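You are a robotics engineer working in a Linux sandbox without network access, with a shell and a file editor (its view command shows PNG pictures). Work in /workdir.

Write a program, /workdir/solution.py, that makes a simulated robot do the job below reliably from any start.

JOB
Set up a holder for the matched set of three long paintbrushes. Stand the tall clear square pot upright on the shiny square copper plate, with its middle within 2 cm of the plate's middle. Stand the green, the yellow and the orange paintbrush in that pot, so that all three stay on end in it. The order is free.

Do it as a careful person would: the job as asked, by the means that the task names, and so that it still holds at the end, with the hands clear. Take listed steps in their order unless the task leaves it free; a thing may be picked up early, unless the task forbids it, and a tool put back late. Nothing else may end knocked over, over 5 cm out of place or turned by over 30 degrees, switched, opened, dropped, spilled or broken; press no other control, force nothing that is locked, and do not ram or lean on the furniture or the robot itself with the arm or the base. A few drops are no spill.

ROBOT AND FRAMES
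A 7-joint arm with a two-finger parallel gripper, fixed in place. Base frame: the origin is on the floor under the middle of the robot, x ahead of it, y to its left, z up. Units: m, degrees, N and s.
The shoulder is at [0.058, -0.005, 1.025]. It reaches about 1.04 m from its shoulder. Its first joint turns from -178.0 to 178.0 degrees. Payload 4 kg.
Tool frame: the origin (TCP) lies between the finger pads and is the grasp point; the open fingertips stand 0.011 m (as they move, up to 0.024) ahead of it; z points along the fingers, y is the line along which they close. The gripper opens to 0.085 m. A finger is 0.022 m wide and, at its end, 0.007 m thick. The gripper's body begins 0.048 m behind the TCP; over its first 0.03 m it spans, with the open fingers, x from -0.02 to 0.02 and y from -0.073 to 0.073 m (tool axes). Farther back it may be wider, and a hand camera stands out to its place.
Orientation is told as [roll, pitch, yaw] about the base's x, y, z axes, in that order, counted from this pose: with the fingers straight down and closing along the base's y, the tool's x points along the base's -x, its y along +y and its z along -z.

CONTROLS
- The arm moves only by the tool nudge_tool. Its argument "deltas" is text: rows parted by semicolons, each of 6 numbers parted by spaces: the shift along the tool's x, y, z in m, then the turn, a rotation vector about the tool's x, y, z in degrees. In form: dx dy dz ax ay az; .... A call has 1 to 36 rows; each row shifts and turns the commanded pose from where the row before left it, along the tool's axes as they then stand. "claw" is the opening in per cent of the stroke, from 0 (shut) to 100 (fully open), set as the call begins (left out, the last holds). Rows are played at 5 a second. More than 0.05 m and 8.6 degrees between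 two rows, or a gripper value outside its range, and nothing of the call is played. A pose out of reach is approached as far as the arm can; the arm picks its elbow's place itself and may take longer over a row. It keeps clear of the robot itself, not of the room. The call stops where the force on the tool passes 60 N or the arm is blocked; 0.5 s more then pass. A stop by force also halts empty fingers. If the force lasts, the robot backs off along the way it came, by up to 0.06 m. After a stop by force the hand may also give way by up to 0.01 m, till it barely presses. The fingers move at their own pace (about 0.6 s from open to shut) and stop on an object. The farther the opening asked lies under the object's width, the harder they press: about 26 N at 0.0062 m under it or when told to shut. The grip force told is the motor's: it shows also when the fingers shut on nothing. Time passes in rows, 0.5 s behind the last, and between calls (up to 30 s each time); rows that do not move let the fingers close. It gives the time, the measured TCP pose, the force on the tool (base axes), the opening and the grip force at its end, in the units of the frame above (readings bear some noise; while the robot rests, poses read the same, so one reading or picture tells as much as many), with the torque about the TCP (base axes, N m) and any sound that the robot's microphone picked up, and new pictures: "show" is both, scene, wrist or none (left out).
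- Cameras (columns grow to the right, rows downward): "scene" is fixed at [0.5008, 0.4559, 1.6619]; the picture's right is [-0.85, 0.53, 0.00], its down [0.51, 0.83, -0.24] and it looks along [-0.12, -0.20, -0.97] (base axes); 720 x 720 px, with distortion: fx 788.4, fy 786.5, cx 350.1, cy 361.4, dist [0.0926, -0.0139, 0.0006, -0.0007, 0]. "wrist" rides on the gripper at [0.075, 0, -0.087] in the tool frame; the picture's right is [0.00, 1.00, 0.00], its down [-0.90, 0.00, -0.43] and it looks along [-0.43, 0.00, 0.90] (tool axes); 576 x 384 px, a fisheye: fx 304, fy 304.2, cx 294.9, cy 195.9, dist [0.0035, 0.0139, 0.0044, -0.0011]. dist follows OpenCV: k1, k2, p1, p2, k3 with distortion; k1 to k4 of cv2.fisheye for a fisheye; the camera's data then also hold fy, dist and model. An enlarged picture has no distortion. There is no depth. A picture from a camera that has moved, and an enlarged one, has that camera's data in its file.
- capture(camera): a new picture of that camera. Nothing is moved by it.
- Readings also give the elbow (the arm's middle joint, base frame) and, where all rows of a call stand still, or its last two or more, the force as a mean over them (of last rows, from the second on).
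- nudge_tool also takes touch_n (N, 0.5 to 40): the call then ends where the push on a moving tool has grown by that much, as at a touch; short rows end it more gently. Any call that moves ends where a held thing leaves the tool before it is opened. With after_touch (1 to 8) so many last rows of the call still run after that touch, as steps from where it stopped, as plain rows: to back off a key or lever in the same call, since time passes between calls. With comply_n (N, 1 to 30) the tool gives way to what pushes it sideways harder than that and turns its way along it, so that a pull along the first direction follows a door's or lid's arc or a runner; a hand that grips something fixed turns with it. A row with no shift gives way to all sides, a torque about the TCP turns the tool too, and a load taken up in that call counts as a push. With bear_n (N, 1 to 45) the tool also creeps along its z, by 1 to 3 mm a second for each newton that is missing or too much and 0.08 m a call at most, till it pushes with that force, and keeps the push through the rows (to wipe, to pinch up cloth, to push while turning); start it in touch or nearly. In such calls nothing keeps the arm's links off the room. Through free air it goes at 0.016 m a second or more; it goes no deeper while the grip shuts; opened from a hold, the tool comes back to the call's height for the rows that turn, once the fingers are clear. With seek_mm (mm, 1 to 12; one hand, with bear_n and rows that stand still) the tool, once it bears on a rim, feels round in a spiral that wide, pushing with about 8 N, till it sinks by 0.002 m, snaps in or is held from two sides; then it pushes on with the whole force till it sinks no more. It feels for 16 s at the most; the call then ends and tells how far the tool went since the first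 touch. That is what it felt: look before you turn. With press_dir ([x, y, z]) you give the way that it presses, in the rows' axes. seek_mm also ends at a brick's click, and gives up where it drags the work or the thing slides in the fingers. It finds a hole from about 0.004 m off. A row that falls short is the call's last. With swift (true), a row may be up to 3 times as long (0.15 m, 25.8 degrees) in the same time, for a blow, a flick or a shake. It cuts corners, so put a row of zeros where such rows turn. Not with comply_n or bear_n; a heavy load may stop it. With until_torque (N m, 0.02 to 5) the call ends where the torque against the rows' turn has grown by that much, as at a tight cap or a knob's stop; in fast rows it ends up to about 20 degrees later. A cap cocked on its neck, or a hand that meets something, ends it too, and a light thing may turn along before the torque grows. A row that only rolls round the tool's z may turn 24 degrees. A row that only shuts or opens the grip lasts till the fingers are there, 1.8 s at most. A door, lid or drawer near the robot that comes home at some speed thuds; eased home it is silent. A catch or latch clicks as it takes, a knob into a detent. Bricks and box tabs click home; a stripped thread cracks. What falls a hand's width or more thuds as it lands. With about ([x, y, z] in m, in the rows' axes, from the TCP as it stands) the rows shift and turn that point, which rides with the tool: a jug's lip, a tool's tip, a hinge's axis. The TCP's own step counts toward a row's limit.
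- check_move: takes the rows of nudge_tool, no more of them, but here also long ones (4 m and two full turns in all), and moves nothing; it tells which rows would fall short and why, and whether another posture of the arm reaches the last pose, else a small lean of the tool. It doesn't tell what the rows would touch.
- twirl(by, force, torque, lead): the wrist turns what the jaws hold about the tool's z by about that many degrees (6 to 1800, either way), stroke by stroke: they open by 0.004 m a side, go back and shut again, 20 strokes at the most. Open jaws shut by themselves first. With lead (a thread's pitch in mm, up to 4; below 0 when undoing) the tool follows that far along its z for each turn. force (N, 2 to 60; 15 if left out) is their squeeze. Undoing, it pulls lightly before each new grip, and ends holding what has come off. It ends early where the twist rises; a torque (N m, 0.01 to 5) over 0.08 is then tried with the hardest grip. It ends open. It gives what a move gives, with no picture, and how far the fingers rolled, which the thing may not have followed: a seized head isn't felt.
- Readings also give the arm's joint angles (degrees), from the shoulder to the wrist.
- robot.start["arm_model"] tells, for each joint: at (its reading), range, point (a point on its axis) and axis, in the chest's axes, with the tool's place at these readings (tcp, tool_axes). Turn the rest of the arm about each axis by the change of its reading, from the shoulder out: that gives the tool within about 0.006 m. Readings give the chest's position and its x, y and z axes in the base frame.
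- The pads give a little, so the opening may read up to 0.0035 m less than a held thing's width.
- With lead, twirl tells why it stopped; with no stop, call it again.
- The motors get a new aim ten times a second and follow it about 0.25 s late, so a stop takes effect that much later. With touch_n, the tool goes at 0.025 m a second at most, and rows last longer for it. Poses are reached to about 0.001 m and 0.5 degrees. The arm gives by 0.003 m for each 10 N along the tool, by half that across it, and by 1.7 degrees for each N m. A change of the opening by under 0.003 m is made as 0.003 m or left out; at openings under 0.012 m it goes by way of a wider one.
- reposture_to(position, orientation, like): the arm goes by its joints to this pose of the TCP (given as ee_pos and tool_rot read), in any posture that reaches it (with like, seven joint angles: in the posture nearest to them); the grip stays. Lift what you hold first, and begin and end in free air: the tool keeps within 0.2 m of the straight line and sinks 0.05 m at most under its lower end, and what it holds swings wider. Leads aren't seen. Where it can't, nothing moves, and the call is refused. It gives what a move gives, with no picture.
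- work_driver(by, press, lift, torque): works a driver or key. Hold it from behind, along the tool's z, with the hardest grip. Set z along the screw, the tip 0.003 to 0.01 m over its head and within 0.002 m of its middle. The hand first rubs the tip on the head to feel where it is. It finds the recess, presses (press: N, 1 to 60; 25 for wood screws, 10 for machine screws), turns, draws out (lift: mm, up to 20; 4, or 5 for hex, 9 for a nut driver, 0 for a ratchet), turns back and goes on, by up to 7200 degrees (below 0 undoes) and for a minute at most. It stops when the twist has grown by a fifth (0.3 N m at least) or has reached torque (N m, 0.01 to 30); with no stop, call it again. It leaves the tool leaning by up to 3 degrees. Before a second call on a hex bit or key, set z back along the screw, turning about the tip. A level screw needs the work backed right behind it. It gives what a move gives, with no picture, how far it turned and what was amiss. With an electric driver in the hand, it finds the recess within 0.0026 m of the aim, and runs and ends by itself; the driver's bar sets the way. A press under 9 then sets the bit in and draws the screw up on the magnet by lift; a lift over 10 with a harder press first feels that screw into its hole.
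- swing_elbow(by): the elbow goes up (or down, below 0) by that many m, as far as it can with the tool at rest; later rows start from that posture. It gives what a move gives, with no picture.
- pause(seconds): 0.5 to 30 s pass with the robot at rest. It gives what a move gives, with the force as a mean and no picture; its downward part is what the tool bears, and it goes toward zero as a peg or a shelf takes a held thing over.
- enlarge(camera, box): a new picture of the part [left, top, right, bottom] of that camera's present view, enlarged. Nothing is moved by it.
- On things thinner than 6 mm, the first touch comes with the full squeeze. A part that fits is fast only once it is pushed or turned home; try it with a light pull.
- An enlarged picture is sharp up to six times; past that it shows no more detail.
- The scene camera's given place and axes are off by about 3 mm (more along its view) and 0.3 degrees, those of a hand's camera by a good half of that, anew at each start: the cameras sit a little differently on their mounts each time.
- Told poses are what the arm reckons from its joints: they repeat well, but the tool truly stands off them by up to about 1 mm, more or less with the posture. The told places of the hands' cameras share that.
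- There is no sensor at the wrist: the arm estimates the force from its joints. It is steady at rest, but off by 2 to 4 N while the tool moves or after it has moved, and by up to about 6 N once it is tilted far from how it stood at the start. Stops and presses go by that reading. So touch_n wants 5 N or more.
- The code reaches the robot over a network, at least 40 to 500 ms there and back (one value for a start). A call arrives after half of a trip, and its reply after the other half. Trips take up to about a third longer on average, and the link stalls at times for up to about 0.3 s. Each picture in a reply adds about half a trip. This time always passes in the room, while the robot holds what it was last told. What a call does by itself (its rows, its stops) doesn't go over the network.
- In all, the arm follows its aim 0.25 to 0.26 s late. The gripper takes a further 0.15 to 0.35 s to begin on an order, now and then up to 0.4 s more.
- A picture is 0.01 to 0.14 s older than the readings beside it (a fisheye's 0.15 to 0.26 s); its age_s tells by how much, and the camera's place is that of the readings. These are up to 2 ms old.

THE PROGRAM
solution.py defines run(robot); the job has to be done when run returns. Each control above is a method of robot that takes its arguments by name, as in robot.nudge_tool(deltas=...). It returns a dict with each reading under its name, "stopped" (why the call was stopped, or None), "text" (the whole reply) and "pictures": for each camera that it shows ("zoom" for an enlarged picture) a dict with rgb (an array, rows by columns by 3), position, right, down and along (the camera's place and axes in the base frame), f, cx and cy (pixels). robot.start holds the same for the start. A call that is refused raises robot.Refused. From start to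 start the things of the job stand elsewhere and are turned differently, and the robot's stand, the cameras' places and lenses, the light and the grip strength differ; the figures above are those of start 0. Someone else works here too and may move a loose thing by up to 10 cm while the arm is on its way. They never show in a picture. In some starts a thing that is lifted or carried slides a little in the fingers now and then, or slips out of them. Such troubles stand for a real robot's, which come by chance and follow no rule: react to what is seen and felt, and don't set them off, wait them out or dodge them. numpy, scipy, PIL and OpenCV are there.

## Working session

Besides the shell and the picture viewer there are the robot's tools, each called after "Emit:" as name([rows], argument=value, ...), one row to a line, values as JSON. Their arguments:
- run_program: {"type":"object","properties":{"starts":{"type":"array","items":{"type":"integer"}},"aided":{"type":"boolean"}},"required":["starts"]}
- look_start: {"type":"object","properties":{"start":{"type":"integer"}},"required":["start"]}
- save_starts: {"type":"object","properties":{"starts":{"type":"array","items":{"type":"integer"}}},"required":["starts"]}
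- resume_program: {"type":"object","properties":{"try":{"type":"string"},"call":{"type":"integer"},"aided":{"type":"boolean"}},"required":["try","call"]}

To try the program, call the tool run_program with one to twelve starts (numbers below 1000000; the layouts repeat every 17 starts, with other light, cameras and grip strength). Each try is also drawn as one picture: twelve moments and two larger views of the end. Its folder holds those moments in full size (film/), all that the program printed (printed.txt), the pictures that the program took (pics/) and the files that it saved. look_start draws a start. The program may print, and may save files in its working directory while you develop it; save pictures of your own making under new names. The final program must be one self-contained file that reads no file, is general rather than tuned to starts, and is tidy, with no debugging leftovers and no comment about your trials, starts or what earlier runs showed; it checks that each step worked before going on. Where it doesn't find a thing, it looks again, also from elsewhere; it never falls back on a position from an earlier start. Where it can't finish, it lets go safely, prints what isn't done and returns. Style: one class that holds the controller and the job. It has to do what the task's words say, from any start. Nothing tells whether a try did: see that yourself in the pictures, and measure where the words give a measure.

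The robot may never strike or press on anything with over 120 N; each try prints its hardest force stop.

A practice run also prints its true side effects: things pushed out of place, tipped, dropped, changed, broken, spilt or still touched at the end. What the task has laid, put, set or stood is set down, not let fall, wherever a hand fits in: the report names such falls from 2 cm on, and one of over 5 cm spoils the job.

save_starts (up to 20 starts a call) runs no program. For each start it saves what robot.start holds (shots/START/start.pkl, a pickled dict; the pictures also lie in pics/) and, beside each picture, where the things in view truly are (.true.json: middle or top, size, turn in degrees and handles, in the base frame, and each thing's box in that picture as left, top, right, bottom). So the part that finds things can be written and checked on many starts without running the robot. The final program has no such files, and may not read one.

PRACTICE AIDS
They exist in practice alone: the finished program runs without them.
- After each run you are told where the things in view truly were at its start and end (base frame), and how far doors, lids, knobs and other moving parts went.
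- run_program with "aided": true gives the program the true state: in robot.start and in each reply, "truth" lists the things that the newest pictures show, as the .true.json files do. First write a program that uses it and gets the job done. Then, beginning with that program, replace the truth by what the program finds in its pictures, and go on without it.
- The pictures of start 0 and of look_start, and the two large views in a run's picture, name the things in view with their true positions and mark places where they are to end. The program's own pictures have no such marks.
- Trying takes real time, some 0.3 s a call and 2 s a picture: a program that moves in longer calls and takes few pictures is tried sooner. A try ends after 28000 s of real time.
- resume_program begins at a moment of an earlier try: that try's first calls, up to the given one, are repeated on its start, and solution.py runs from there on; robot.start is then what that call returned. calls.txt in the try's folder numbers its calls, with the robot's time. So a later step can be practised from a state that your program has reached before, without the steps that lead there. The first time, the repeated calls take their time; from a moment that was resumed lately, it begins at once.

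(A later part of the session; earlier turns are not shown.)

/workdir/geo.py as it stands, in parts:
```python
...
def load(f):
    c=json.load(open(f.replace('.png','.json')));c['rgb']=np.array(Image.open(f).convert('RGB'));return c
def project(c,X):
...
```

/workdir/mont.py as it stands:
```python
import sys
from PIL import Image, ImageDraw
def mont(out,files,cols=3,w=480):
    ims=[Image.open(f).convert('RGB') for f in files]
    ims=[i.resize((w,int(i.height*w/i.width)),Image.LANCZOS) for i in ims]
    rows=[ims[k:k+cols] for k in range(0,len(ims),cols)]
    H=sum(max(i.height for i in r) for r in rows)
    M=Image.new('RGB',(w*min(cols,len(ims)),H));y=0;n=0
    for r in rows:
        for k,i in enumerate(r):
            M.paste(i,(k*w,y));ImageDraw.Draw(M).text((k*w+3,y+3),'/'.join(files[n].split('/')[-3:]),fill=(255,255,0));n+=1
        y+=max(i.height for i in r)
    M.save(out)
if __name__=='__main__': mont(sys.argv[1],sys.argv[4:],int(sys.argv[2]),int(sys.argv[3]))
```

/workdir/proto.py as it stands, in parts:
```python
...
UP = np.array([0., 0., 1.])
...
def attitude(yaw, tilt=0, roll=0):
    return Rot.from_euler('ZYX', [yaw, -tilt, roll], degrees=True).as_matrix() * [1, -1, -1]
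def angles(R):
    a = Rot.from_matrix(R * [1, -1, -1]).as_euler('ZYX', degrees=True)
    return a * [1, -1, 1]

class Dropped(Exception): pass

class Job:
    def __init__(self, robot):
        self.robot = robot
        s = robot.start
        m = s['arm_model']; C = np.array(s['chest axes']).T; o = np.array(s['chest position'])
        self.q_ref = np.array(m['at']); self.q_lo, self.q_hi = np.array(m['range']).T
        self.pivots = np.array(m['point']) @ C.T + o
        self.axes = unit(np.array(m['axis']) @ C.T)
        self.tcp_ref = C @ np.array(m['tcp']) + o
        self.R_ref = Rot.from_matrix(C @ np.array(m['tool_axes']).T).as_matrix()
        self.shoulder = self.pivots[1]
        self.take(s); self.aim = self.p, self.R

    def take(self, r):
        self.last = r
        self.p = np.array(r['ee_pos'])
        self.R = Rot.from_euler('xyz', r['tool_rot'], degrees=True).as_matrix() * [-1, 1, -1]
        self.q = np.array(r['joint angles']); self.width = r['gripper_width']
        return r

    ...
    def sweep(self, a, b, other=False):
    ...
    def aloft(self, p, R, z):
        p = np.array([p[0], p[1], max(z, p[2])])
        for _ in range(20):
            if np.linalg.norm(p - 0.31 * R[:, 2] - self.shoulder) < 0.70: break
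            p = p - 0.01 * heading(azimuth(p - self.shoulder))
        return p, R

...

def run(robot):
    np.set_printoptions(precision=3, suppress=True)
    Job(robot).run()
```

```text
start 10: the program ran to its end; ended at 134 s after 66 calls; force stops 0; side effects: none; picture: runs/007_start10/film.png
truly, at the start (base frame, m): clear brush pot middle [0.445, 0.557, 0.779], turned -57.0 degrees; copper plate middle [0.325, 0.515, 0.721], turned -124.0 degrees; paintbrush middle [0.653, 0.11, 0.725], turned -83.0 degrees; clear pot top [0.445, 0.557, 0.724], turned -57.0 degrees; paintbrush middle [0.604, 0.415, 0.725], turned 129.0 degrees; paintbrush middle [0.667, 0.272, 0.725], turned 123.0 degrees; folded card middle [0.243, 0.617, 0.767], turned -33.0 degrees; green paper middle [0.212, 0.636, 0.72], its own corners [[0.062, 0.633, 0.72], [0.194, 0.488, 0.72], [0.362, 0.64, 0.72], [0.23, 0.785, 0.72]], 100% lying open; dry clay piece middle [0.348, 0.648, 0.73], turned -95.0 degrees; crumpled tissue middle [0.277, 0.713, 0.726], turned 31.0 degrees; clay hedgehog middle [0.389, 0.684, 0.733], turned 145.0 degrees; spatula middle [0.107, 0.752, 0.721], turned 10.0 degrees; slime cup middle [0.167, 0.772, 0.737], turned -45.0 degrees; clay snail middle [0.325, 0.738, 0.738], turned 155.0 degrees; toothpick middle [0.042, 0.75, 0.721], turned -107.0 degrees; dry clay piece middle [0.285, 0.767, 0.728], turned -95.0 degrees
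truly, at the end (base frame, m): clear brush pot middle [0.326, 0.516, 0.781], turned -57.0 degrees; copper plate middle [0.325, 0.515, 0.721], turned -124.0 degrees; paintbrush middle [0.318, 0.528, 0.814], turned 123.0 degrees; clear pot top [0.326, 0.516, 0.726], turned -57.0 degrees; paintbrush middle [0.3, 0.513, 0.812], turned 133.0 degrees; paintbrush middle [0.335, 0.536, 0.812], turned 113.0 degrees
23.0
 brush 1 grasp 0.153 0 0.109
   gripped t 41.9 mid in hand [-58.   0.  20.] ang -2.0 -0.0 w 0.0086 23.9
   insert [131.  71.  -9.] [ 23.655  56.895 -15.217 100.16  -76.13   61.225 155.615]
   lift t 43.6 mid in hand [-58.  -0.  20.] ang -2.0 -0.0 w 0.0086 23.8
   up t 45.9 mid in hand [-57.  -0.  20.] ang -2.0 -0.0 w 0.0086 24.1
   carry t 49.6 mid in hand [-58.  -0.  19.] ang 0.0 0.0 w 0.0086 24.3
   in t 52.9 mid in hand [-58.  -0.  20.] ang 0.0 0.0 w 0.0086 24.2
   down t 54.8 mid in hand [-58.  -0.  20.] ang -0.0 0.0 w 0.0086 23.5
   q [  0.4  74.6 -58.5  99.2 -31.9  30.4 125.7]
state t 62.9 pot [0.326 0.516 0.722] -57.0 0 plate [0.325 0.515 0.722]
    lying [0.653 0.11  0.725] -83.0
    in pot: foot [ 28. -16.] rim [-24. -26.]
    lying [0.667 0.272 0.725] 123.0
 brush 2 grasp 0.153 0 0.224
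   off (np.float64(0.0030475170340943827), np.float64(0.412056230512118)) [ 13.8  68.5 -45.9  50.4  43.5  74.9  74.1]
   gripped t 73.6 mid in hand [-59.  -0.  21.] ang -1.0 -0.0 w 0.0086 24.3
   insert [114.  71.   9.] [ 21.959  61.12  -19.926  87.622 -66.333  61.22  137.813]
   lift t 75.1 mid in hand [-59.   0.  21.] ang -1.0 -0.0 w 0.0086 23.7
   up t 77.4 mid in hand [-59.   0.  21.] ang -1.0 -0.0 w 0.0086 23.4
   carry t 81.8 mid in hand [-59.  -0.  21.] ang -0.0 0.0 w 0.0086 24.2
   in t 85.0 mid in hand [-58.  -0.  21.] ang -0.0 0.0 w 0.0086 23.8
   down t 87.0 mid in hand [-59.  -0.  21.] ang -0.0 0.0 w 0.0086 23.8
   q [  0.   86.9 -75.   86.8   8.2  36.7  86.1]
state t 94.9 pot [0.326 0.516 0.722] -57.0 0 plate [0.325 0.515 0.722]
    lying [0.653 0.11  0.725] -83.0
    in pot: foot [ 28. -16.] rim [-24. -26.]
    in pot: foot [28. 11.] rim [-25.  21.]
 brush 0 grasp 0.153 0 0.477
   gripped t 107.0 mid in hand [-58.   0.  21.] ang -0.0 0.0 w 0.0086 24.0
   insert [123.  70.  -0.] [ 22.906  58.741 -17.414  93.693 -71.045  60.781 146.331]
   lift t 109.3 mid in hand [-57.   0.  21.] ang -1.0 0.0 w 0.0086 24.0
   up t 112.3 mid in hand [-57.  -0.  22.] ang -0.0 0.0 w 0.0086 23.7
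   carry t 120.1 mid in hand [-57.   0.  21.] ang -1.0 -0.0 w 0.0086 24.5
   in t 123.4 mid in hand [-58.   0.  21.] ang -1.0 -0.0 w 0.0086 23.9
   down t 125.3 mid in hand [-57.   0.  21.] ang -1.0 0.0 w 0.0086 23.2
   q [  -1.8  107.1 -102.    93.    59.    47.2   50.3]
state t 133.4 pot [0.326 0.516 0.722] -57.0 0 plate [0.325 0.515 0.722]
    in pot: foot [21. -0.] rim [-25.  -0.]
    in pot: foot [ 28. -16.] rim [-24. -26.]
    in pot: foot [28. 11.] rim [-25.  21.]
DONE

start 11: the program ran to its end; ended at 150 s after 68 calls; force stops 0; side effects: none; picture: runs/007_start11/film.png
truly, at the start (base frame, m): clear brush pot middle [0.468, 0.505, 0.779], turned -24.0 degrees; copper plate middle [0.262, 0.417, 0.721], turned -89.0 degrees; paintbrush middle [0.44, 0.219, 0.725], turned -72.0 degrees; clear pot top [0.468, 0.505, 0.724], turned -24.0 degrees; paintbrush middle [0.637, 0.192, 0.725], turned -132.0 degrees; paintbrush middle [0.44, 0.374, 0.725], turned -35.0 degrees
truly, at the end (base frame, m): clear brush pot middle [0.262, 0.418, 0.781], turned -35.0 degrees; copper plate middle [0.262, 0.417, 0.721], turned -89.0 degrees; paintbrush middle [0.263, 0.441, 0.812], turned 136.0 degrees; clear pot top [0.262, 0.418, 0.726], turned -35.0 degrees; paintbrush middle [0.252, 0.425, 0.812], turned 144.0 degrees; paintbrush middle [0.24, 0.408, 0.812], turned 157.0 degrees
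0 w 0.0083 34.3
   up t 48.3 mid in hand [-57.   0.  20.] ang -1.0 0.0 w 0.0083 34.5
   carry t 56.4 mid in hand [-57.  -0.  20.] ang -1.0 -0.0 w 0.0083 34.9
   in t 59.6 mid in hand [-57.  -0.  20.] ang -1.0 0.0 w 0.0083 34.8
   down t 61.4 mid in hand [-57.   0.  20.] ang -1.0 0.0 w 0.0083 34.5
   q [ -1.9  71.9 -54.4  98.5 -17.8  53.7 124.6]
   off (np.float64(0.003315890310134459), np.float64(0.22360677504513013)) [-47.5  13.3 -43.8  99.    9.5  71.5  41.5]
state t 69.4 pot [0.262 0.418 0.722] -35.0 0 plate [0.262 0.417 0.722]
    lying [0.44  0.219 0.725] -72.0
    lying [0.637 0.192 0.725] -132.0
    in pot: foot [ 27. -12.] rim [-25. -24.]
 brush 0 grasp 0.153 0 0.22
   gripped t 80.9 mid in hand [-58.  -0.  20.] ang -1.0 0.0 w 0.0083 34.7
   insert [137.  71.   9.] [ 32.195  58.931   0.814  88.442 -60.117  86.72  147.74 ]
   lift t 82.2 mid in hand [-58.   0.  21.] ang -1.0 0.0 w 0.0083 35.6
   up t 84.6 mid in hand [-58.   0.  21.] ang -1.0 0.0 w 0.0083 34.3
   carry t 94.6 mid in hand [-58.   0.  21.] ang -0.0 0.0 w 0.0083 34.8
   in t 97.8 mid in hand [-57.  -1.  21.] ang -0.0 0.0 w 0.0083 34.6
   off (np.float64(0.0030172759058436104), np.float64(0.28382660478435984)) [ 22.8  60.3 -15.6  88.4 -50.6  77.3 141.2]
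   down t 99.6 mid in hand [-57.  -1.  21.] ang -0.0 -0.0 w 0.0083 34.4
   q [ 22.8  60.3 -15.6  88.4 -50.6  77.3 141.2]
state t 107.6 pot [0.262 0.418 0.722] -35.0 0 plate [0.262 0.417 0.722]
    in pot: foot [27. 13.] rim [-25.  21.]
    lying [0.637 0.192 0.725] -132.0
    in pot: foot [ 27. -12.] rim [-25. -24.]
 brush 1 grasp 0.153 0 0.322
   off (np.float64(0.0025347460894209425), np.float64(0.3162277298936319)) [  34.6   56.4   35.7   82.7  -37.4   53.  -119.9]
   gripped t 120.7 mid in hand [-57.   1.  21.] ang -0.0 -0.0 w 0.0083 35.1
   insert [145.  71.   0.] [ 32.51   56.711   3.462  94.712 -61.248  86.145 155.128]
   lift t 122.0 mid in hand [-57.  -0.  22.] ang 0.0 -0.0 w 0.0083 35.0
   up t 124.4 mid in hand [-57.   1.  22.] ang 0.0 -0.0 w 0.0083 34.7
   carry t 136.6 mid in hand [-57.   1.  22.] ang -0.0 0.0 w 0.0083 34.3
   in t 139.8 mid in hand [-57.   0.  22.] ang -0.0 -0.0 w 0.0083 34.4
   down t 141.6 mid in hand [-57.   0.  22.] ang -0.0 -0.0 w 0.0083 34.8
   q [ 171.4 -106.9   79.5   96.2   43.1   67.2   67.2]
state t 149.6 pot [0.262 0.418 0.722] -35.0 0 plate [0.262 0.417 0.722]
    in pot: foot [27. 13.] rim [-25.  21.]
    in pot: foot [28. -1.] rim [-25.   0.]
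    in pot: foot [ 27. -12.] rim [-25. -24.]
DONE

start 12: the program ran to its end; ended at 142 s after 75 calls; force stops 0; side effects: none; picture: runs/007_start12/film.png
truly, at the start (base frame, m): clear brush pot middle [0.539, 0.62, 0.779], turned -24.0 degrees; copper plate middle [0.418, 0.449, 0.721], turned 76.0 degrees; paintbrush middle [0.422, 0.299, 0.725], turned -34.0 degrees; clear pot top [0.539, 0.62, 0.724], turned -24.0 degrees; paintbrush middle [0.603, 0.181, 0.725], turned -121.0 degrees; paintbrush middle [0.751, 0.253, 0.725], turned 148.0 degrees; folded card middle [0.243, 0.617, 0.767], turned -33.0 degrees; green paper middle [0.212, 0.636, 0.72], its own corners [[0.062, 0.633, 0.72], [0.194, 0.488, 0.72], [0.362, 0.64, 0.72], [0.23, 0.785, 0.72]], 100% lying open; dry clay piece middle [0.348, 0.648, 0.73], turned -95.0 degrees; spatula middle [0.107, 0.752, 0.721], turned 10.0 degrees; crumpled tissue middle [0.277, 0.713, 0.726], turned 31.0 degrees; toothpick middle [0.042, 0.75, 0.721], turned -107.0 degrees; slime cup middle [0.167, 0.772, 0.737], turned -45.0 degrees; clay snail middle [0.325, 0.738, 0.738], turned 155.0 degrees; clay hedgehog middle [0.389, 0.684, 0.733], turned 145.0 degrees; dry clay piece middle [0.285, 0.767, 0.728], turned -95.0 degrees
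truly, at the end (base frame, m): clear brush pot middle [0.418, 0.449, 0.781], turned -67.0 degrees; copper plate middle [0.418, 0.449, 0.721], turned 76.0 degrees; paintbrush middle [0.396, 0.453, 0.812], turned 122.0 degrees; clear pot top [0.418, 0.449, 0.726], turned -67.0 degrees; paintbrush middle [0.413, 0.463, 0.814], turned 113.0 degrees; paintbrush middle [0.431, 0.468, 0.812], turned 103.0 degrees
20.] ang -8.0 0.0 w 0.0081 26.3
   carry t 62.4 mid in hand [-60.   0.  20.] ang -2.0 0.0 w 0.0081 27.2
   in t 65.6 mid in hand [-59.   0.  20.] ang -1.0 -0.0 w 0.0081 26.9
   STOP stopped in row 6: the force on the tool changed by as much as was asked; the commanded pose now lies on the row's line, as far along as the tool got [0.394 0.451 0.878] 0.0081
   down t 67.8 mid in hand [-59.   0.  20.] ang -1.0 -0.0 w 0.0081 26.4
   q [-15.6  87.2 -76.   98.3  13.6  29.   87.6]
state t 75.0 pot [0.418 0.449 0.722] -67.0 0 plate [0.418 0.449 0.722]
    in pot: foot [ 26. -13.] rim [-24. -21.]
    lying [0.603 0.181 0.725] -121.0
    lying [0.751 0.253 0.725] 148.0
 brush 2 grasp 0.153 0 0.181
   gripped t 85.1 mid in hand [-58.   0.  19.] ang 0.0 -0.0 w 0.0085 26.2
   insert [104.  71.   9.] [ 11.569  60.963 -18.042  87.482 -66.394  63.296 138.435]
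   lift t 86.5 mid in hand [-58.  -0.  20.] ang 0.0 -0.0 w 0.0085 26.6
   up t 88.7 mid in hand [-58.  -0.  20.] ang 0.0 -0.0 w 0.0085 26.8
   carry t 92.2 mid in hand [-58.   0.  19.] ang -0.0 -0.0 w 0.0085 26.7
   in t 95.3 mid in hand [-58.   1.  20.] ang -0.0 -0.0 w 0.0085 26.9
   down t 97.1 mid in hand [-58.   0.  20.] ang -0.0 -0.0 w 0.0085 26.8
   q [-12.1  91.6 -81.3  86.1  20.3  40.2  77.5]
   off (np.float64(0.0025637283946927975), np.float64(0.24502017006510776)) [-62.9  21.  -68.7  98.4  20.2  74.8  30. ]
state t 104.2 pot [0.418 0.449 0.722] -67.0 0 plate [0.418 0.449 0.722]
    in pot: foot [ 26. -13.] rim [-24. -21.]
    lying [0.603 0.181 0.725] -121.0
    in pot: foot [27. 12.] rim [-25.  22.]
 brush 1 grasp 0.153 0 0.249
   gripped t 116.3 mid in hand [-57.  -0.  21.] ang -2.0 0.0 w 0.0085 26.8
   insert [113.  71.  -0.] [ 12.586  58.599 -15.152  93.323 -70.858  63.342 146.669]
   lift t 117.7 mid in hand [-56.  -1.  21.] ang -2.0 0.0 w 0.0085 27.3
   up t 119.9 mid in hand [-56.  -1.  21.] ang -2.0 0.0 w 0.0085 26.7
   off (np.float64(0.002793334184318446), np.float64(0.28129759331765536)) [ -8.2  60.8 -62.7  91.7 150.3 -40.7 -74.3]
   carry t 129.2 mid in hand [-56.   0.  21.] ang -0.0 0.0 w 0.0085 27.1
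   in t 132.4 mid in hand [-56.  -0.  22.] ang -0.0 -0.0 w 0.0085 26.7
   down t 134.2 mid in hand [-57.   0.  21.] ang -0.0 0.0 w 0.0085 26.2
   q [ -8.2  73.7 -55.7  92.5 150.  -37.6 -59.5]
state t 141.9 pot [0.418 0.449 0.722] -67.0 0 plate [0.418 0.449 0.722]
    in pot: foot [ 26. -13.] rim [-24. -21.]
    in pot: foot [21.  1.] rim [-25.   1.]
    in pot: foot [27. 12.] rim [-25.  22.]
DONE
```

```bash
cd /workdir; grep -h MOVED runs/007*/printed.txt; for s in 1 3 4 5 12; do echo "== $s"; grep -v "lying\|in pot:\|insert\|off (\|   q " runs/007_start$s/printed.txt | head -22 | cut -c1-135; done
```

```text
 MOVED brush (down)
 MOVED brush (down)
== 1
   repost [-13.   9.  -1. 100.   0.  71.  52.] [-10.6   8.6   1.4 100.1  -0.1  71.3  52.1]
state t 5.3 pot [0.352 0.383 0.72 ] 117.0 0 plate [0.295 0.465 0.722]
 pot grasp -26.0 0
   gripped t 16.2 pot in hand [  1.  -0. 101.] yaw -0.0 tilt 0 w 0.0661 28.3
   lift t 17.8 pot in hand [  0.  -0. 101.] yaw -0.0 tilt 0 w 0.0661 28.2
   carry t 19.9 pot in hand [  1.   0. 101.] yaw -0.0 tilt 0 w 0.0661 28.0
   STOP stopped in row 18: the force on the tool changed by as much as was asked; the commanded pose now lies on the row's line, as far
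   down t 24.5 pot in hand [  0.  -0. 102.] yaw -0.0 tilt 0 w 0.0661 28.1
state t 33.2 pot [0.295 0.465 0.722] 133.0 0 plate [0.295 0.465 0.722]
 brush 0 grasp 0.153 0 0.128
   gripped t 48.3 mid in hand [-57.   0.  20.] ang -0.0 0.0 w 0.0084 32.2
   lift t 50.1 mid in hand [-57.  -0.  21.] ang -0.0 0.0 w 0.0084 31.8
   up t 53.0 mid in hand [-57.  -0.  20.] ang -0.0 0.0 w 0.0084 31.9
   carry t 57.3 mid in hand [-56.   0.  21.] ang 0.0 0.0 w 0.0084 31.5
   in t 60.9 mid in hand [-56.   1.  21.] ang 0.0 0.0 w 0.0084 31.9
   down t 63.1 mid in hand [-55.   1.  20.] ang -0.0 0.0 w 0.0084 31.7
state t 73.0 pot [0.295 0.465 0.722] 133.0 0 plate [0.295 0.465 0.722]
 brush 1 grasp 0.153 0 0.274
   gripped t 88.7 mid in hand [-58.   0.  22.] ang -2.0 -0.0 w 0.0084 32.1
   lift t 90.5 mid in hand [-58.   1.  22.] ang -2.0 -0.0 w 0.0084 31.8
   up t 93.3 mid in hand [-57.   0.  22.] ang -2.0 -0.0 w 0.0084 31.6
   carry t 106.4 mid in hand [-57.   1.  22.] ang -1.0 -0.0 w 0.0084 32.0
== 3
   repost [-13.   9.  -1. 100.   0.  71.  52.] [-10.7   8.7   1.6 100.1  -0.4  71.4  52.6]
state t 4.9 pot [0.277 0.355 0.72 ] -134.0 0 plate [0.339 0.414 0.722]
 pot grasp -13.0 0
   gripped t 13.4 pot in hand [ -0.  -0. 102.] yaw 0.0 tilt 0 w 0.066 28.2
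   lift t 14.8 pot in hand [ -0.  -0. 101.] yaw 0.0 tilt 0 w 0.066 28.0
   carry t 16.4 pot in hand [  0.  -0. 102.] yaw 0.0 tilt 0 w 0.066 27.9
   STOP stopped in row 15: the force on the tool changed by as much as was asked; the commanded pose now lies on the row's line, as far
   down t 20.0 pot in hand [ -0.   0. 107.] yaw -0.0 tilt 0 w 0.066 28.4
state t 26.8 pot [0.339 0.414 0.722] -139.0 0 plate [0.339 0.415 0.722]
 brush 2 grasp 0.153 15 0.014
   gripped t 38.5 mid in hand [-57.  -1.   9.] ang 13.0 1.0 w 0.0084 31.9
   lift t 39.9 mid in hand [-57.  -1.   9.] ang 13.0 1.0 w 0.0084 31.7
   up t 42.1 mid in hand [-57.  -1.   9.] ang 13.0 1.0 w 0.0084 31.5
   carry t 45.7 mid in hand [-57.  -1.  10.] ang 15.0 2.0 w 0.0084 31.9
   in t 49.0 mid in hand [-57.  -1.   9.] ang 14.0 2.0 w 0.0084 32.4
   down t 50.8 mid in hand [-57.  -1.   8.] ang 15.0 1.0 w 0.0084 31.6
state t 59.5 pot [0.339 0.414 0.722] -139.0 0 plate [0.339 0.415 0.722]
 brush 0 grasp 0.153 0 0.086
   gripped t 69.1 mid in hand [-59.  -0.  20.] ang 0.0 -0.0 w 0.0084 31.7
   lift t 70.5 mid in hand [-58.   0.  20.] ang 0.0 0.0 w 0.0084 31.9
   up t 72.8 mid in hand [-58.  -0.  20.] ang 0.0 -0.0 w 0.0084 32.4
   carry t 81.3 mid in hand [-59.  -0.  20.] ang -0.0 -0.0 w 0.0084 31.7
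== 4
   repost [-13.   9.  -1. 100.   0.  71.  52.] [ -9.7   8.5   2.4 100.3  -0.2  71.1  51.9]
state t 4.7 pot [0.506 0.519 0.72 ] -73.0 0 plate [0.351 0.41  0.722]
 pot grasp -33.0 0
   gripped t 13.2 pot in hand [  0.  -0. 103.] yaw -0.0 tilt 0 w 0.066 26.7
   lift t 14.4 pot in hand [  0.  -0. 103.] yaw -0.0 tilt 0 w 0.066 27.3
   carry t 17.1 pot in hand [  1.   0. 103.] yaw 1.0 tilt 0 w 0.066 26.9
   STOP stopped in row 18: the force on the tool changed by as much as was asked; the commanded pose now lies on the row's line, as far
   down t 21.3 pot in hand [  1.  -1. 102.] yaw 1.0 tilt 0 w 0.066 27.2
state t 28.2 pot [0.352 0.411 0.722] -50.0 0 plate [0.351 0.41  0.722]
 brush 2 grasp 0.153 0 0.063
   gripped t 40.6 mid in hand [-58.  -0.  21.] ang 0.0 0.0 w 0.0083 30.4
   lift t 42.0 mid in hand [-59.  -0.  21.] ang 0.0 0.0 w 0.0083 31.1
   up t 44.3 mid in hand [-58.   0.  21.] ang -5.0 0.0 w 0.0083 30.8
   carry t 56.1 mid in hand [-58.  -0.  21.] ang -1.0 0.0 w 0.0083 30.9
   in t 59.3 mid in hand [-59.  -0.  21.] ang -1.0 0.0 w 0.0083 31.1
   down t 61.0 mid in hand [-59.   0.  21.] ang -1.0 0.0 w 0.0083 30.3
state t 69.7 pot [0.352 0.411 0.722] -50.0 0 plate [0.351 0.41  0.722]
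 brush 0 grasp 0.153 0 0.151
   short: would fall short: row 4, 5, 6, 7 (row 4: joint 6, 7 at its end (1 is at the shoulder); short by 0.101 m and 20.0 degrees; ano
 MOVED brush (down)
state t 94.7 pot [0.352 0.411 0.722] -50.0 0 plate [0.351 0.41  0.722]
 brush 0 grasp 0.153 0 0.166
== 5
   repost [-13.   9.  -1. 100.   0.  71.  52.] [-14.    8.5  -2.6 100.4   0.5  70.8  51.4]
state t 5.6 pot [0.37  0.547 0.72 ] 159.0 0 plate [0.321 0.406 0.722]
 pot grasp 9.0 0
   gripped t 16.7 pot in hand [ -1.   0. 102.] yaw -0.0 tilt 0 w 0.0659 36.8
   lift t 18.4 pot in hand [ -0.  -0. 102.] yaw -0.0 tilt 0 w 0.0659 36.4
   carry t 20.9 pot in hand [ -1.  -0. 103.] yaw 0.0 tilt 0 w 0.0659 36.8
   STOP stopped in row 18: the force on the tool changed by as much as was asked; the commanded pose now lies on the row's line, as far
   down t 25.5 pot in hand [  0.  -0. 102.] yaw 0.0 tilt 0 w 0.0659 36.7
state t 33.8 pot [0.32  0.405 0.722] 134.0 0 plate [0.321 0.406 0.722]
 brush 0 grasp 0.153 0 0.126
   gripped t 47.4 mid in hand [-59.   1.  22.] ang -9.0 -0.0 w 0.0081 41.7
   lift t 49.2 mid in hand [-58.   0.  22.] ang -9.0 -0.0 w 0.0081 41.0
   up t 51.7 mid in hand [-59.   0.  21.] ang -9.0 -0.0 w 0.0084 42.2
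   carry t 59.3 mid in hand [-60.  -0.  21.] ang -1.0 0.0 w 0.0081 41.7
   in t 62.9 mid in hand [-60.  -0.  21.] ang -2.0 0.0 w 0.0081 41.0
   down t 65.1 mid in hand [-60.   0.  20.] ang -2.0 0.0 w 0.0081 42.0
state t 74.8 pot [0.32  0.406 0.722] 134.0 0 plate [0.321 0.406 0.722]
 brush 1 grasp 0.153 0 0.216
   gripped t 87.5 mid in hand [-57.   1.  20.] ang -1.0 -0.0 w 0.0084 42.1
   lift t 89.3 mid in hand [-57.   0.  21.] ang -1.0 -0.0 w 0.0084 42.4
   up t 92.0 mid in hand [-57.   1.  21.] ang -1.0 -0.0 w 0.0084 41.9
   carry t 100.0 mid in hand [-58.  -1.  21.] ang -1.0 -0.0 w 0.0084 42.3
== 12
   repost [-13.   9.  -1. 100.   0.  71.  52.] [-10.7   8.5   1.4 100.3  -0.2  71.1  52.1]
state t 4.7 pot [0.539 0.62  0.72 ] -24.0 0 plate [0.418 0.449 0.722]
 pot grasp 13.0 24
   gripped t 14.2 pot in hand [-42.   1.  93.] yaw 0.0 tilt 0 w 0.0659 24.3
   lift t 15.4 pot in hand [-42.  -0.  93.] yaw 0.0 tilt 0 w 0.0659 23.9
   carry t 18.3 pot in hand [-42.  -1.  93.] yaw -0.0 tilt 0 w 0.0659 24.5
   STOP stopped in row 18: the force on the tool changed by as much as was asked; the commanded pose now lies on the row's line, as far
   down t 22.8 pot in hand [-41.   0.  93.] yaw -0.0 tilt 0 w 0.0659 24.0
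state t 30.0 pot [0.418 0.449 0.722] -67.0 0 plate [0.418 0.449 0.722]
 brush 0 grasp 0.153 0 0.096
 MOVED brush (down)
state t 43.0 pot [0.418 0.449 0.722] -67.0 0 plate [0.418 0.449 0.722]
 brush 0 grasp 0.153 0 0.051
   gripped t 52.2 mid in hand [-59.   0.  21.] ang -8.0 0.0 w 0.0081 26.3
   lift t 53.6 mid in hand [-59.  -0.  21.] ang -8.0 0.0 w 0.0081 26.3
   up t 55.8 mid in hand [-59.  -0.  20.] ang -8.0 0.0 w 0.0081 26.3
   carry t 62.4 mid in hand [-60.   0.  20.] ang -2.0 0.0 w 0.0081 27.2
   in t 65.6 mid in hand [-59.   0.  20.] ang -1.0 -0.0 w 0.0081 26.9
   STOP stopped in row 6: the force on the tool changed by as much as was asked; the commanded pose now lies on the row's line, as far 
   down t 67.8 mid in hand [-59.   0.  20.] ang -1.0 -0.0 w 0.0081 26.4
state t 75.0 pot [0.418 0.449 0.722] -67.0 0 plate [0.418 0.449 0.722]
 brush 2 grasp 0.153 0 0.181
```

```bash
cd /workdir; tail -28 runs/007_start3/calls.txt | head -20 | tr '\n' ';'; echo; tail -22 runs/007_start4/printed.txt | head -3 | cut -c1-200; grep -A4 "^state t 69.7\|^state t 94.7" runs/007_start4/printed.txt | cut -c1-100;  grep -A4 "^state t 30.0\|^state t 43" runs/007_start12/printed.txt| cut -c1-100; ls runs/007_start3/film
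```

```text
40 72.8 s nudge_tool;41 72.9 s check_move;42 81.3 s nudge_tool;43 84.5 s nudge_tool;44 86.4 s nudge_tool;45 88.3 s nudge_tool;46 89.8 s nudge_tool;47 90.0 s check_move;48 94.8 s nudge_tool;49 95.0 s capture;50 96.6 s nudge_tool;51 96.8 s check_move;52 102.4 s nudge_tool;53 103.6 s nudge_tool;54 105.1 s nudge_tool;55 106.5 s nudge_tool;56 108.0 s nudge_tool;57 110.3 s nudge_tool;58 110.5 s check_move;59 119.5 s nudge_tool;
           ~~~^^^^^^^^^^^^^^^^^^^^^^^^^^^^^^^^^^^^^^^^^^^^^^^^^^^^^^^^^^^^^^^^^^^^^^^^^^^^^^^^
  File "solution.py", line 258, in <genexpr>
    if not any(self.stand_brush(T, k, [b for b, i in zip(T['b'], inside) if i]) for k in todo): return
state t 69.7 pot [0.352 0.411 0.722] -50.0 0 plate [0.351 0.41  0.722]
    lying [0.536 0.34  0.725] -42.0
    lying [0.568 0.146 0.725] -121.0
    in pot: foot [ 28. -12.] rim [-26. -26.]
 brush 0 grasp 0.153 0 0.151
--
state t 94.7 pot [0.352 0.411 0.722] -50.0 0 plate [0.351 0.41  0.722]
    lying [0.481 0.271 0.725] -41.0
    lying [0.568 0.146 0.725] -121.0
    in pot: foot [ 28. -12.] rim [-26. -26.]
 brush 0 grasp 0.153 0 0.166
state t 30.0 pot [0.418 0.449 0.722] -67.0 0 plate [0.418 0.449 0.722]
    lying [0.422 0.299 0.725] -34.0
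    lying [0.603 0.181 0.725] -121.0
    lying [0.751 0.253 0.725] 148.0
 brush 0 grasp 0.153 0 0.096
--
state t 43.0 pot [0.418 0.449 0.722] -67.0 0 plate [0.418 0.449 0.722]
    lying [0.385 0.336 0.725] -34.0
    lying [0.603 0.181 0.725] -121.0
    lying [0.751 0.253 0.725] 148.0
 brush 0 grasp 0.153 0 0.051
00_0s.png
01_10s.png
02_23s.png
03_40s.png
04_51s.png
05_60s.png
06_71s.png
07_86s.png
08_95s.png
09_120s.png
10_134s.png
11_135s.png
```

View /workdir/runs/007_start3/film.png

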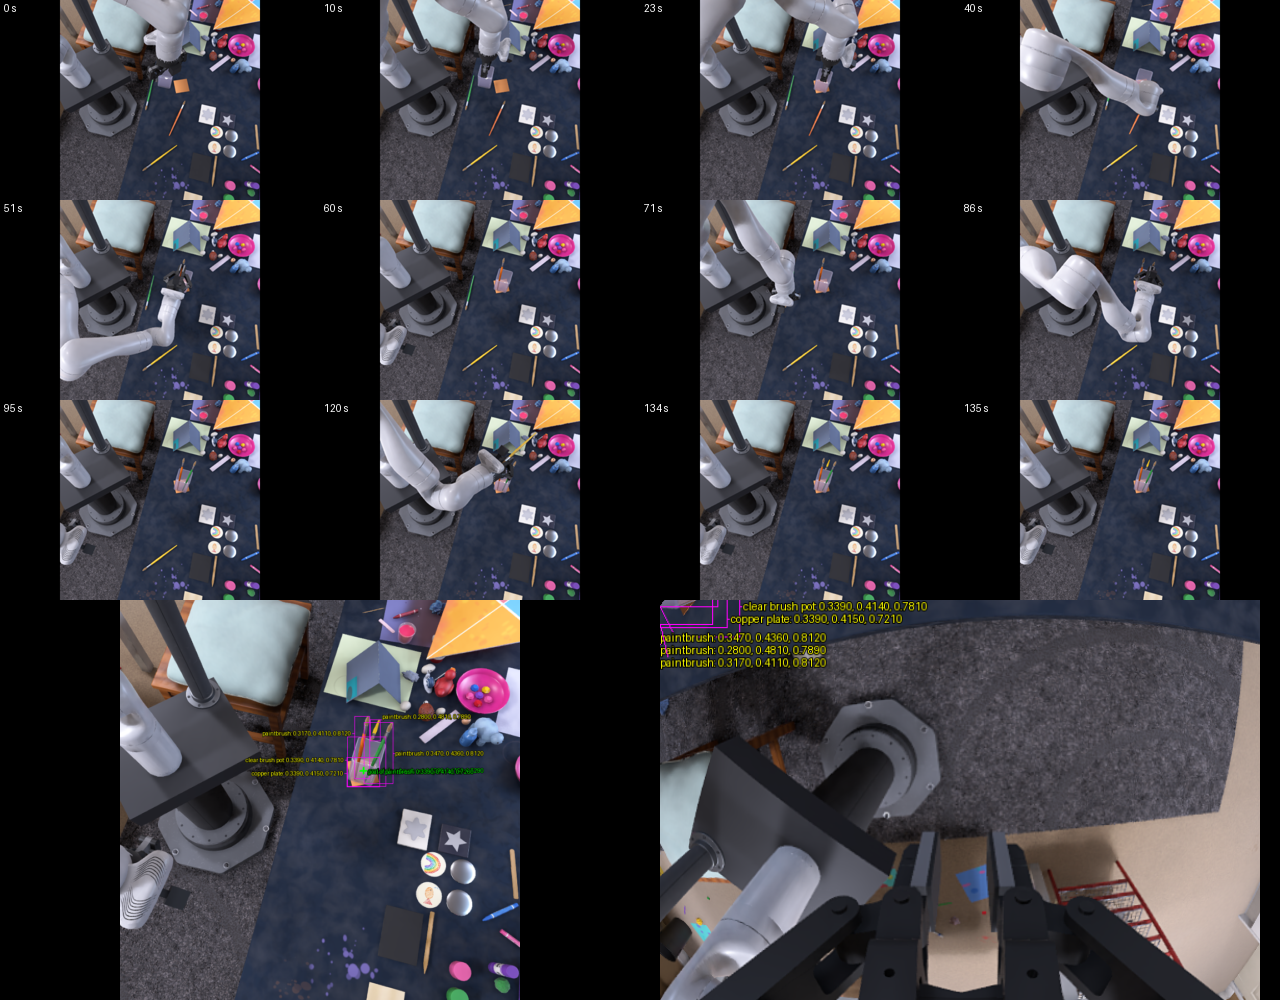

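```bash
cd /workdir; python3 - <<'EOF'
s=open('proto.py').read()
s=s[:s.index('def run(robot):')]
s+='''
def run(robot):
    np.set_printoptions(precision=3, suppress=True)
    import pickle
    robot.start['arm_model']=ARM
    J=Job(robot)
    out=open('log.txt','w')
    R2=attitude(131,71,0)
    c=np.array([0.339,0.414,0.722]); entry=c+UP*.133-R2@np.array([-.153,0,.0205])
    a,b=J.aloft(*J.aim,1.02),J.aloft(entry,R2,1.02)
    rows=J.rows([a]+J.sweep(a,b)+[(entry,R2)],.03,7)
    robot.capture(camera='scene')
    for i in range(0,len(rows),4):
        r=J.take(robot.nudge_tool(deltas='; '.join(rows[i:i+4]),show='both'))
        for t in r['truth']:
            if t['name']=='paintbrush' and t['centre'][2]>.83: print(i,r['time_s'],J.p,angles(J.R).round(),J.q,((t['centre']-J.p)@J.R*1000).round(),t['yaw'],t['tilt'],t['foot_top_z'],J.width,r['stopped'],file=out)
'''
import pickle
s=s.replace('class Dropped','ARM='+repr(pickle.load(open('shots/3/start.pkl','rb'))['arm_model'])+'\nclass Dropped')
open('solution.py','w').write(s)
EOF
```

```text
(no output)
```

Emit:
resume_program(try="runs/007_start3", call=57, aided=true)

```text
start 3: the program ran to its end; ended at 130 s after 12 calls; force stops 0; side effects: none; picture: runs/008_start3/film.png
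truly, at the start (base frame, m): clear brush pot middle [0.277, 0.355, 0.779], turned -134.0 degrees; copper plate middle [0.339, 0.414, 0.721], turned -112.0 degrees; paintbrush middle [0.287, 0.259, 0.725], turned -43.0 degrees; clear pot top [0.277, 0.355, 0.724], turned -134.0 degrees; paintbrush middle [0.582, 0.138, 0.725], turned -86.0 degrees; paintbrush middle [0.469, 0.305, 0.725], turned 123.0 degrees; wet plaster plaque middle [0.53, 0.437, 0.724], turned -45.0 degrees; rainbow picture disc middle [0.621, 0.426, 0.721], turned -45.0 degrees; folded card middle [0.137, 0.581, 0.767], turned -33.0 degrees; dry clay piece middle [0.242, 0.613, 0.73], turned -95.0 degrees; powdered star tile middle [0.601, 0.502, 0.722], turned -45.0 degrees; fish picture disc middle [0.672, 0.375, 0.721], turned -45.0 degrees; clay hedgehog middle [0.283, 0.649, 0.733], turned 145.0 degrees
truly, at the end (base frame, m): clear brush pot middle [0.339, 0.414, 0.781], turned -139.0 degrees; paintbrush middle [0.619, 0.016, 0.725], turned 122.0 degrees; folded card middle [0.137, 0.581, 0.767], turned -33.0 degrees; dry clay piece middle [0.242, 0.613, 0.73], turned -95.0 degrees; clay hedgehog middle [0.283, 0.649, 0.733], turned 145.0 degrees; puff paint bottle lid middle [0.406, 0.686, 0.778], turned -45.0 degrees; wet plaster plaque middle [0.53, 0.437, 0.724], turned -45.0 degrees; clay scraper middle [0.338, 0.658, 0.722], turned -83.0 degrees; dry clay piece middle [0.304, 0.68, 0.729], turned -95.0 degrees; puff paint bottle middle [0.406, 0.686, 0.746], turned -45.0 degrees; green paper middle [0.106, 0.601, 0.72], its own corners [[-0.044, 0.597, 0.72], [0.088, 0.452, 0.72], [0.256, 0.605, 0.72], [0.124, 0.75, 0.72]], 100% lying open; clay snail middle [0.219, 0.703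, 0.738], turned 155.0 degrees; wooden bead middle [0.36, 0.72, 0.729], turned -45.0 degrees; crumpled tissue middle [0.171, 0.677, 0.726], turned 31.0 degrees; clay duck middle [0.249, 0.73, 0.749], turned 120.0 degrees; powdered star tile middle [0.601, 0.502, 0.722], turned -45.0 degrees
```

```bash
cd /workdir; cat runs/008_start3/log.txt | cut -c1-250; cat runs/008_start3/calls.txt | tail -12 | tr '\n' ';'; python3 mont.py v/a.png 4 400 $(ls runs/008_start3/pics/*wrist.png | head -8)
```

```text
0 112.0 [0.566 0.108 1.019] [-70.   6.   1.] [ 40.4  33.   45.1  74.4 -18.   79.  -67.5] [-58.  -0.  20.] -70.0 6 [0.979, 1.009] 0.0084 None
58 110.5 s capture;59 112.0 s nudge_tool;60 113.7 s nudge_tool;61 115.3 s nudge_tool;62 117.1 s nudge_tool;63 118.7 s nudge_tool;64 120.7 s nudge_tool;65 123.1 s nudge_tool;66 124.9 s nudge_tool;67 126.5 s nudge_tool;68 128.2 s nudge_tool;69 129.4 s nudge_tool;
```

View /workdir/v/a.png

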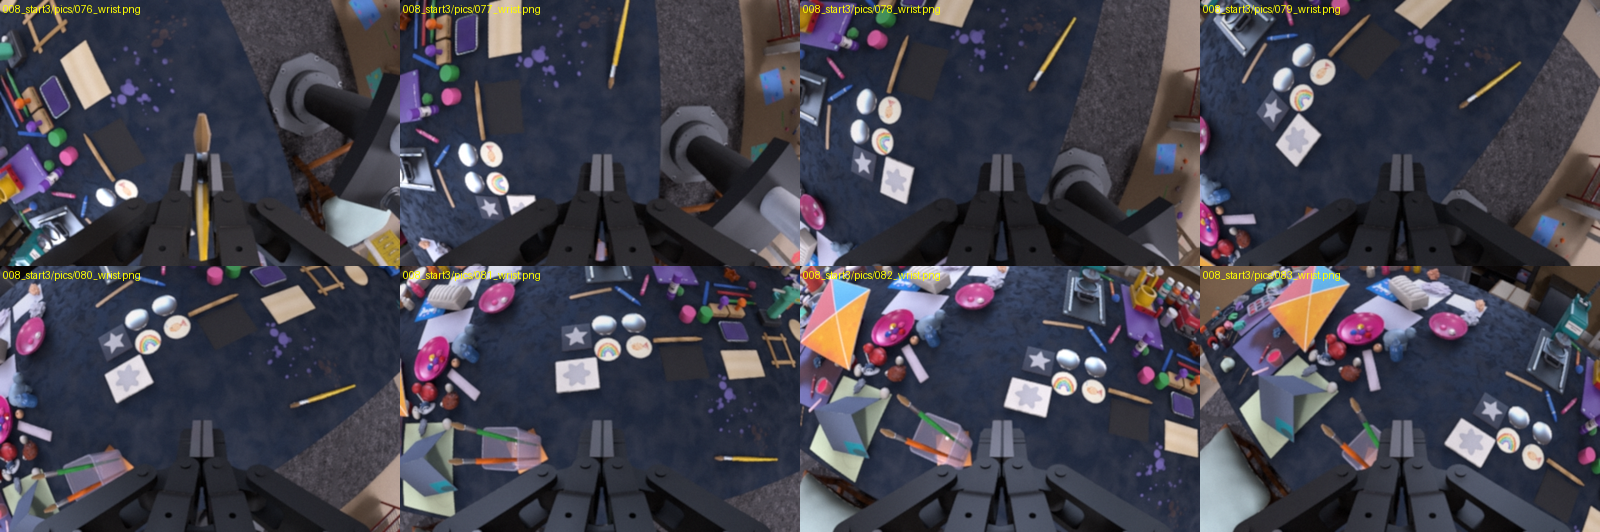

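Emit:
save_starts(starts=[17,18,19,20,21,22,23,24,25,26,27,28,29,30,31,32,33,34,35,36])

```text
shots/17: start.pkl, pics/000_scene.true.json, pics/000_wrist.true.json
shots/18: start.pkl, pics/000_scene.true.json, pics/000_wrist.true.json
shots/19: start.pkl, pics/000_scene.true.json, pics/000_wrist.true.json
shots/20: start.pkl, pics/000_scene.true.json, pics/000_wrist.true.json
shots/21: start.pkl, pics/000_scene.true.json, pics/000_wrist.true.json
shots/22: start.pkl, pics/000_scene.true.json, pics/000_wrist.true.json
shots/23: start.pkl, pics/000_scene.true.json, pics/000_wrist.true.json
shots/24: start.pkl, pics/000_scene.true.json, pics/000_wrist.true.json
shots/25: start.pkl, pics/000_scene.true.json, pics/000_wrist.true.json
shots/26: start.pkl, pics/000_scene.true.json, pics/000_wrist.true.json
shots/27: start.pkl, pics/000_scene.true.json, pics/000_wrist.true.json
shots/28: start.pkl, pics/000_scene.true.json, pics/000_wrist.true.json
shots/29: start.pkl, pics/000_scene.true.json, pics/000_wrist.true.json
shots/30: start.pkl, pics/000_scene.true.json, pics/000_wrist.true.json
shots/31: start.pkl, pics/000_scene.true.json, pics/000_wrist.true.json
shots/32: start.pkl, pics/000_scene.true.json, pics/000_wrist.true.json
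shots/33: start.pkl, pics/000_scene.true.json, pics/000_wrist.true.json
shots/34: start.pkl, pics/000_scene.true.json, pics/000_wrist.true.json
shots/35: start.pkl, pics/000_scene.true.json, pics/000_wrist.true.json
shots/36: start.pkl, pics/000_scene.true.json, pics/000_wrist.true.json
```

Emit:
save_starts(starts=[37,38,39,40,41,42,43,44,45,46,47,48,49,50,51,52,53,54,55,56])

```text
shots/37: start.pkl, pics/000_scene.true.json, pics/000_wrist.true.json
shots/38: start.pkl, pics/000_scene.true.json, pics/000_wrist.true.json
shots/39: start.pkl, pics/000_scene.true.json, pics/000_wrist.true.json
shots/40: start.pkl, pics/000_scene.true.json, pics/000_wrist.true.json
shots/41: start.pkl, pics/000_scene.true.json, pics/000_wrist.true.json
shots/42: start.pkl, pics/000_scene.true.json, pics/000_wrist.true.json
shots/43: start.pkl, pics/000_scene.true.json, pics/000_wrist.true.json
shots/44: start.pkl, pics/000_scene.true.json, pics/000_wrist.true.json
shots/45: start.pkl, pics/000_scene.true.json, pics/000_wrist.true.json
shots/46: start.pkl, pics/000_scene.true.json, pics/000_wrist.true.json
shots/47: start.pkl, pics/000_scene.true.json, pics/000_wrist.true.json
shots/48: start.pkl, pics/000_scene.true.json, pics/000_wrist.true.json
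shots/49: start.pkl, pics/000_scene.true.json, pics/000_wrist.true.json
shots/50: start.pkl, pics/000_scene.true.json, pics/000_wrist.true.json
shots/51: start.pkl, pics/000_scene.true.json, pics/000_wrist.true.json
shots/52: start.pkl, pics/000_scene.true.json, pics/000_wrist.true.json
shots/53: start.pkl, pics/000_scene.true.json, pics/000_wrist.true.json
shots/54: start.pkl, pics/000_scene.true.json, pics/000_wrist.true.json
shots/55: start.pkl, pics/000_scene.true.json, pics/000_wrist.true.json
shots/56: start.pkl, pics/000_scene.true.json, pics/000_wrist.true.json
```

```bash
cd /workdir; cat > data.py <<'EOF'
import pickle,json,numpy as np
def hd(a): a=np.radians(a); return np.array([np.cos(a),np.sin(a),0])
def shot(i):
    s=pickle.load(open(f'shots/{i}/start.pkl','rb'))
    T=json.load(open(f'shots/{i}/pics/000_scene.true.json'))['things']
    W=json.load(open(f'shots/{i}/pics/000_wrist.true.json'))['things']
    def parse(T):
        o={'b':[]}
        for t in T:
            if t['name']=='clear brush pot': o['pot']=(np.array(t['centre'])-[0,0,.059],t['yaw'])
            if t['name']=='copper plate': o['plate']=(np.array(t['centre']),t['yaw'])
            if t['name']=='paintbrush' and t['size'][0]>.18: o['b'].append((np.array(t['centre'])-.095*hd(t['yaw']),hd(t['yaw'])))
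        return o
    return s,parse(T),parse(W)
EOF
python3 - <<'EOF'
from data import *; from geo import *
np.set_printoptions(precision=2,suppress=True,linewidth=200)
tiles=[]
for i in range(57):
    s,T,W=shot(i);c=s['pictures']['scene']
    if i<40: pass
    if i in (17,18,34,35): print(i,s['ee_pos'],c['position'],T['pot'],T['plate'])
    def crop(o,u,w,h,res):
        a,b=np.meshgrid(np.arange(-w,w,res),np.arange(-h,h,res));v=np.array([-u[1],u[0],0])
        uv=project(c,o+a[...,None]*u+b[...,None]*v).astype('f4');return cv2.remap(c['rgb'],uv[...,0],uv[...,1],1)
    t=np.zeros((110,370,3),'u1')
    for k,(f,d) in enumerate(T['b']): t[k*36:k*36+34,:170]=crop(f+d*.095,d,.11,.022,.0013)[:34,:170]
    t[:,170:280]=crop(T['pot'][0]+[0,0,.06],np.array([1,0,0]),.08,.08,.00145)[:110,:110]
    t[:90,280:]=crop(T['plate'][0],np.array([1,0,0]),.06,.06,.00133)[:90,:90]
    cv2.putText(t,str(i),(285,106),0,.45,(255,255,0));tiles.append(t)
tiles+= [tiles[0]*0]*3
Image.fromarray(np.vstack([np.hstack(tiles[k:k+5]) for k in range(0,60,5)])).save('v/a.png')
EOF
```

```text
17 [0.4576, 0.0363, 1.0476] [0.55 0.27 1.67] (array([0.41, 0.57, 0.72]), -157.0) (array([0.4 , 0.42, 0.72]), -75.0)
18 [0.4511, 0.0892, 1.0529] [0.39 0.34 1.7 ] (array([0.35, 0.38, 0.72]), 117.0) (array([0.3 , 0.47, 0.72]), 94.0)
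34 [0.3308, 0.2745, 0.9442] [0.41 0.35 1.68] (array([0.41, 0.57, 0.72]), -157.0) (array([0.4 , 0.42, 0.72]), -75.0)
35 [0.5361, -0.0861, 1.0036] [0.37 0.48 1.65] (array([0.35, 0.38, 0.72]), 117.0) (array([0.3 , 0.47, 0.72]), 94.0)
```

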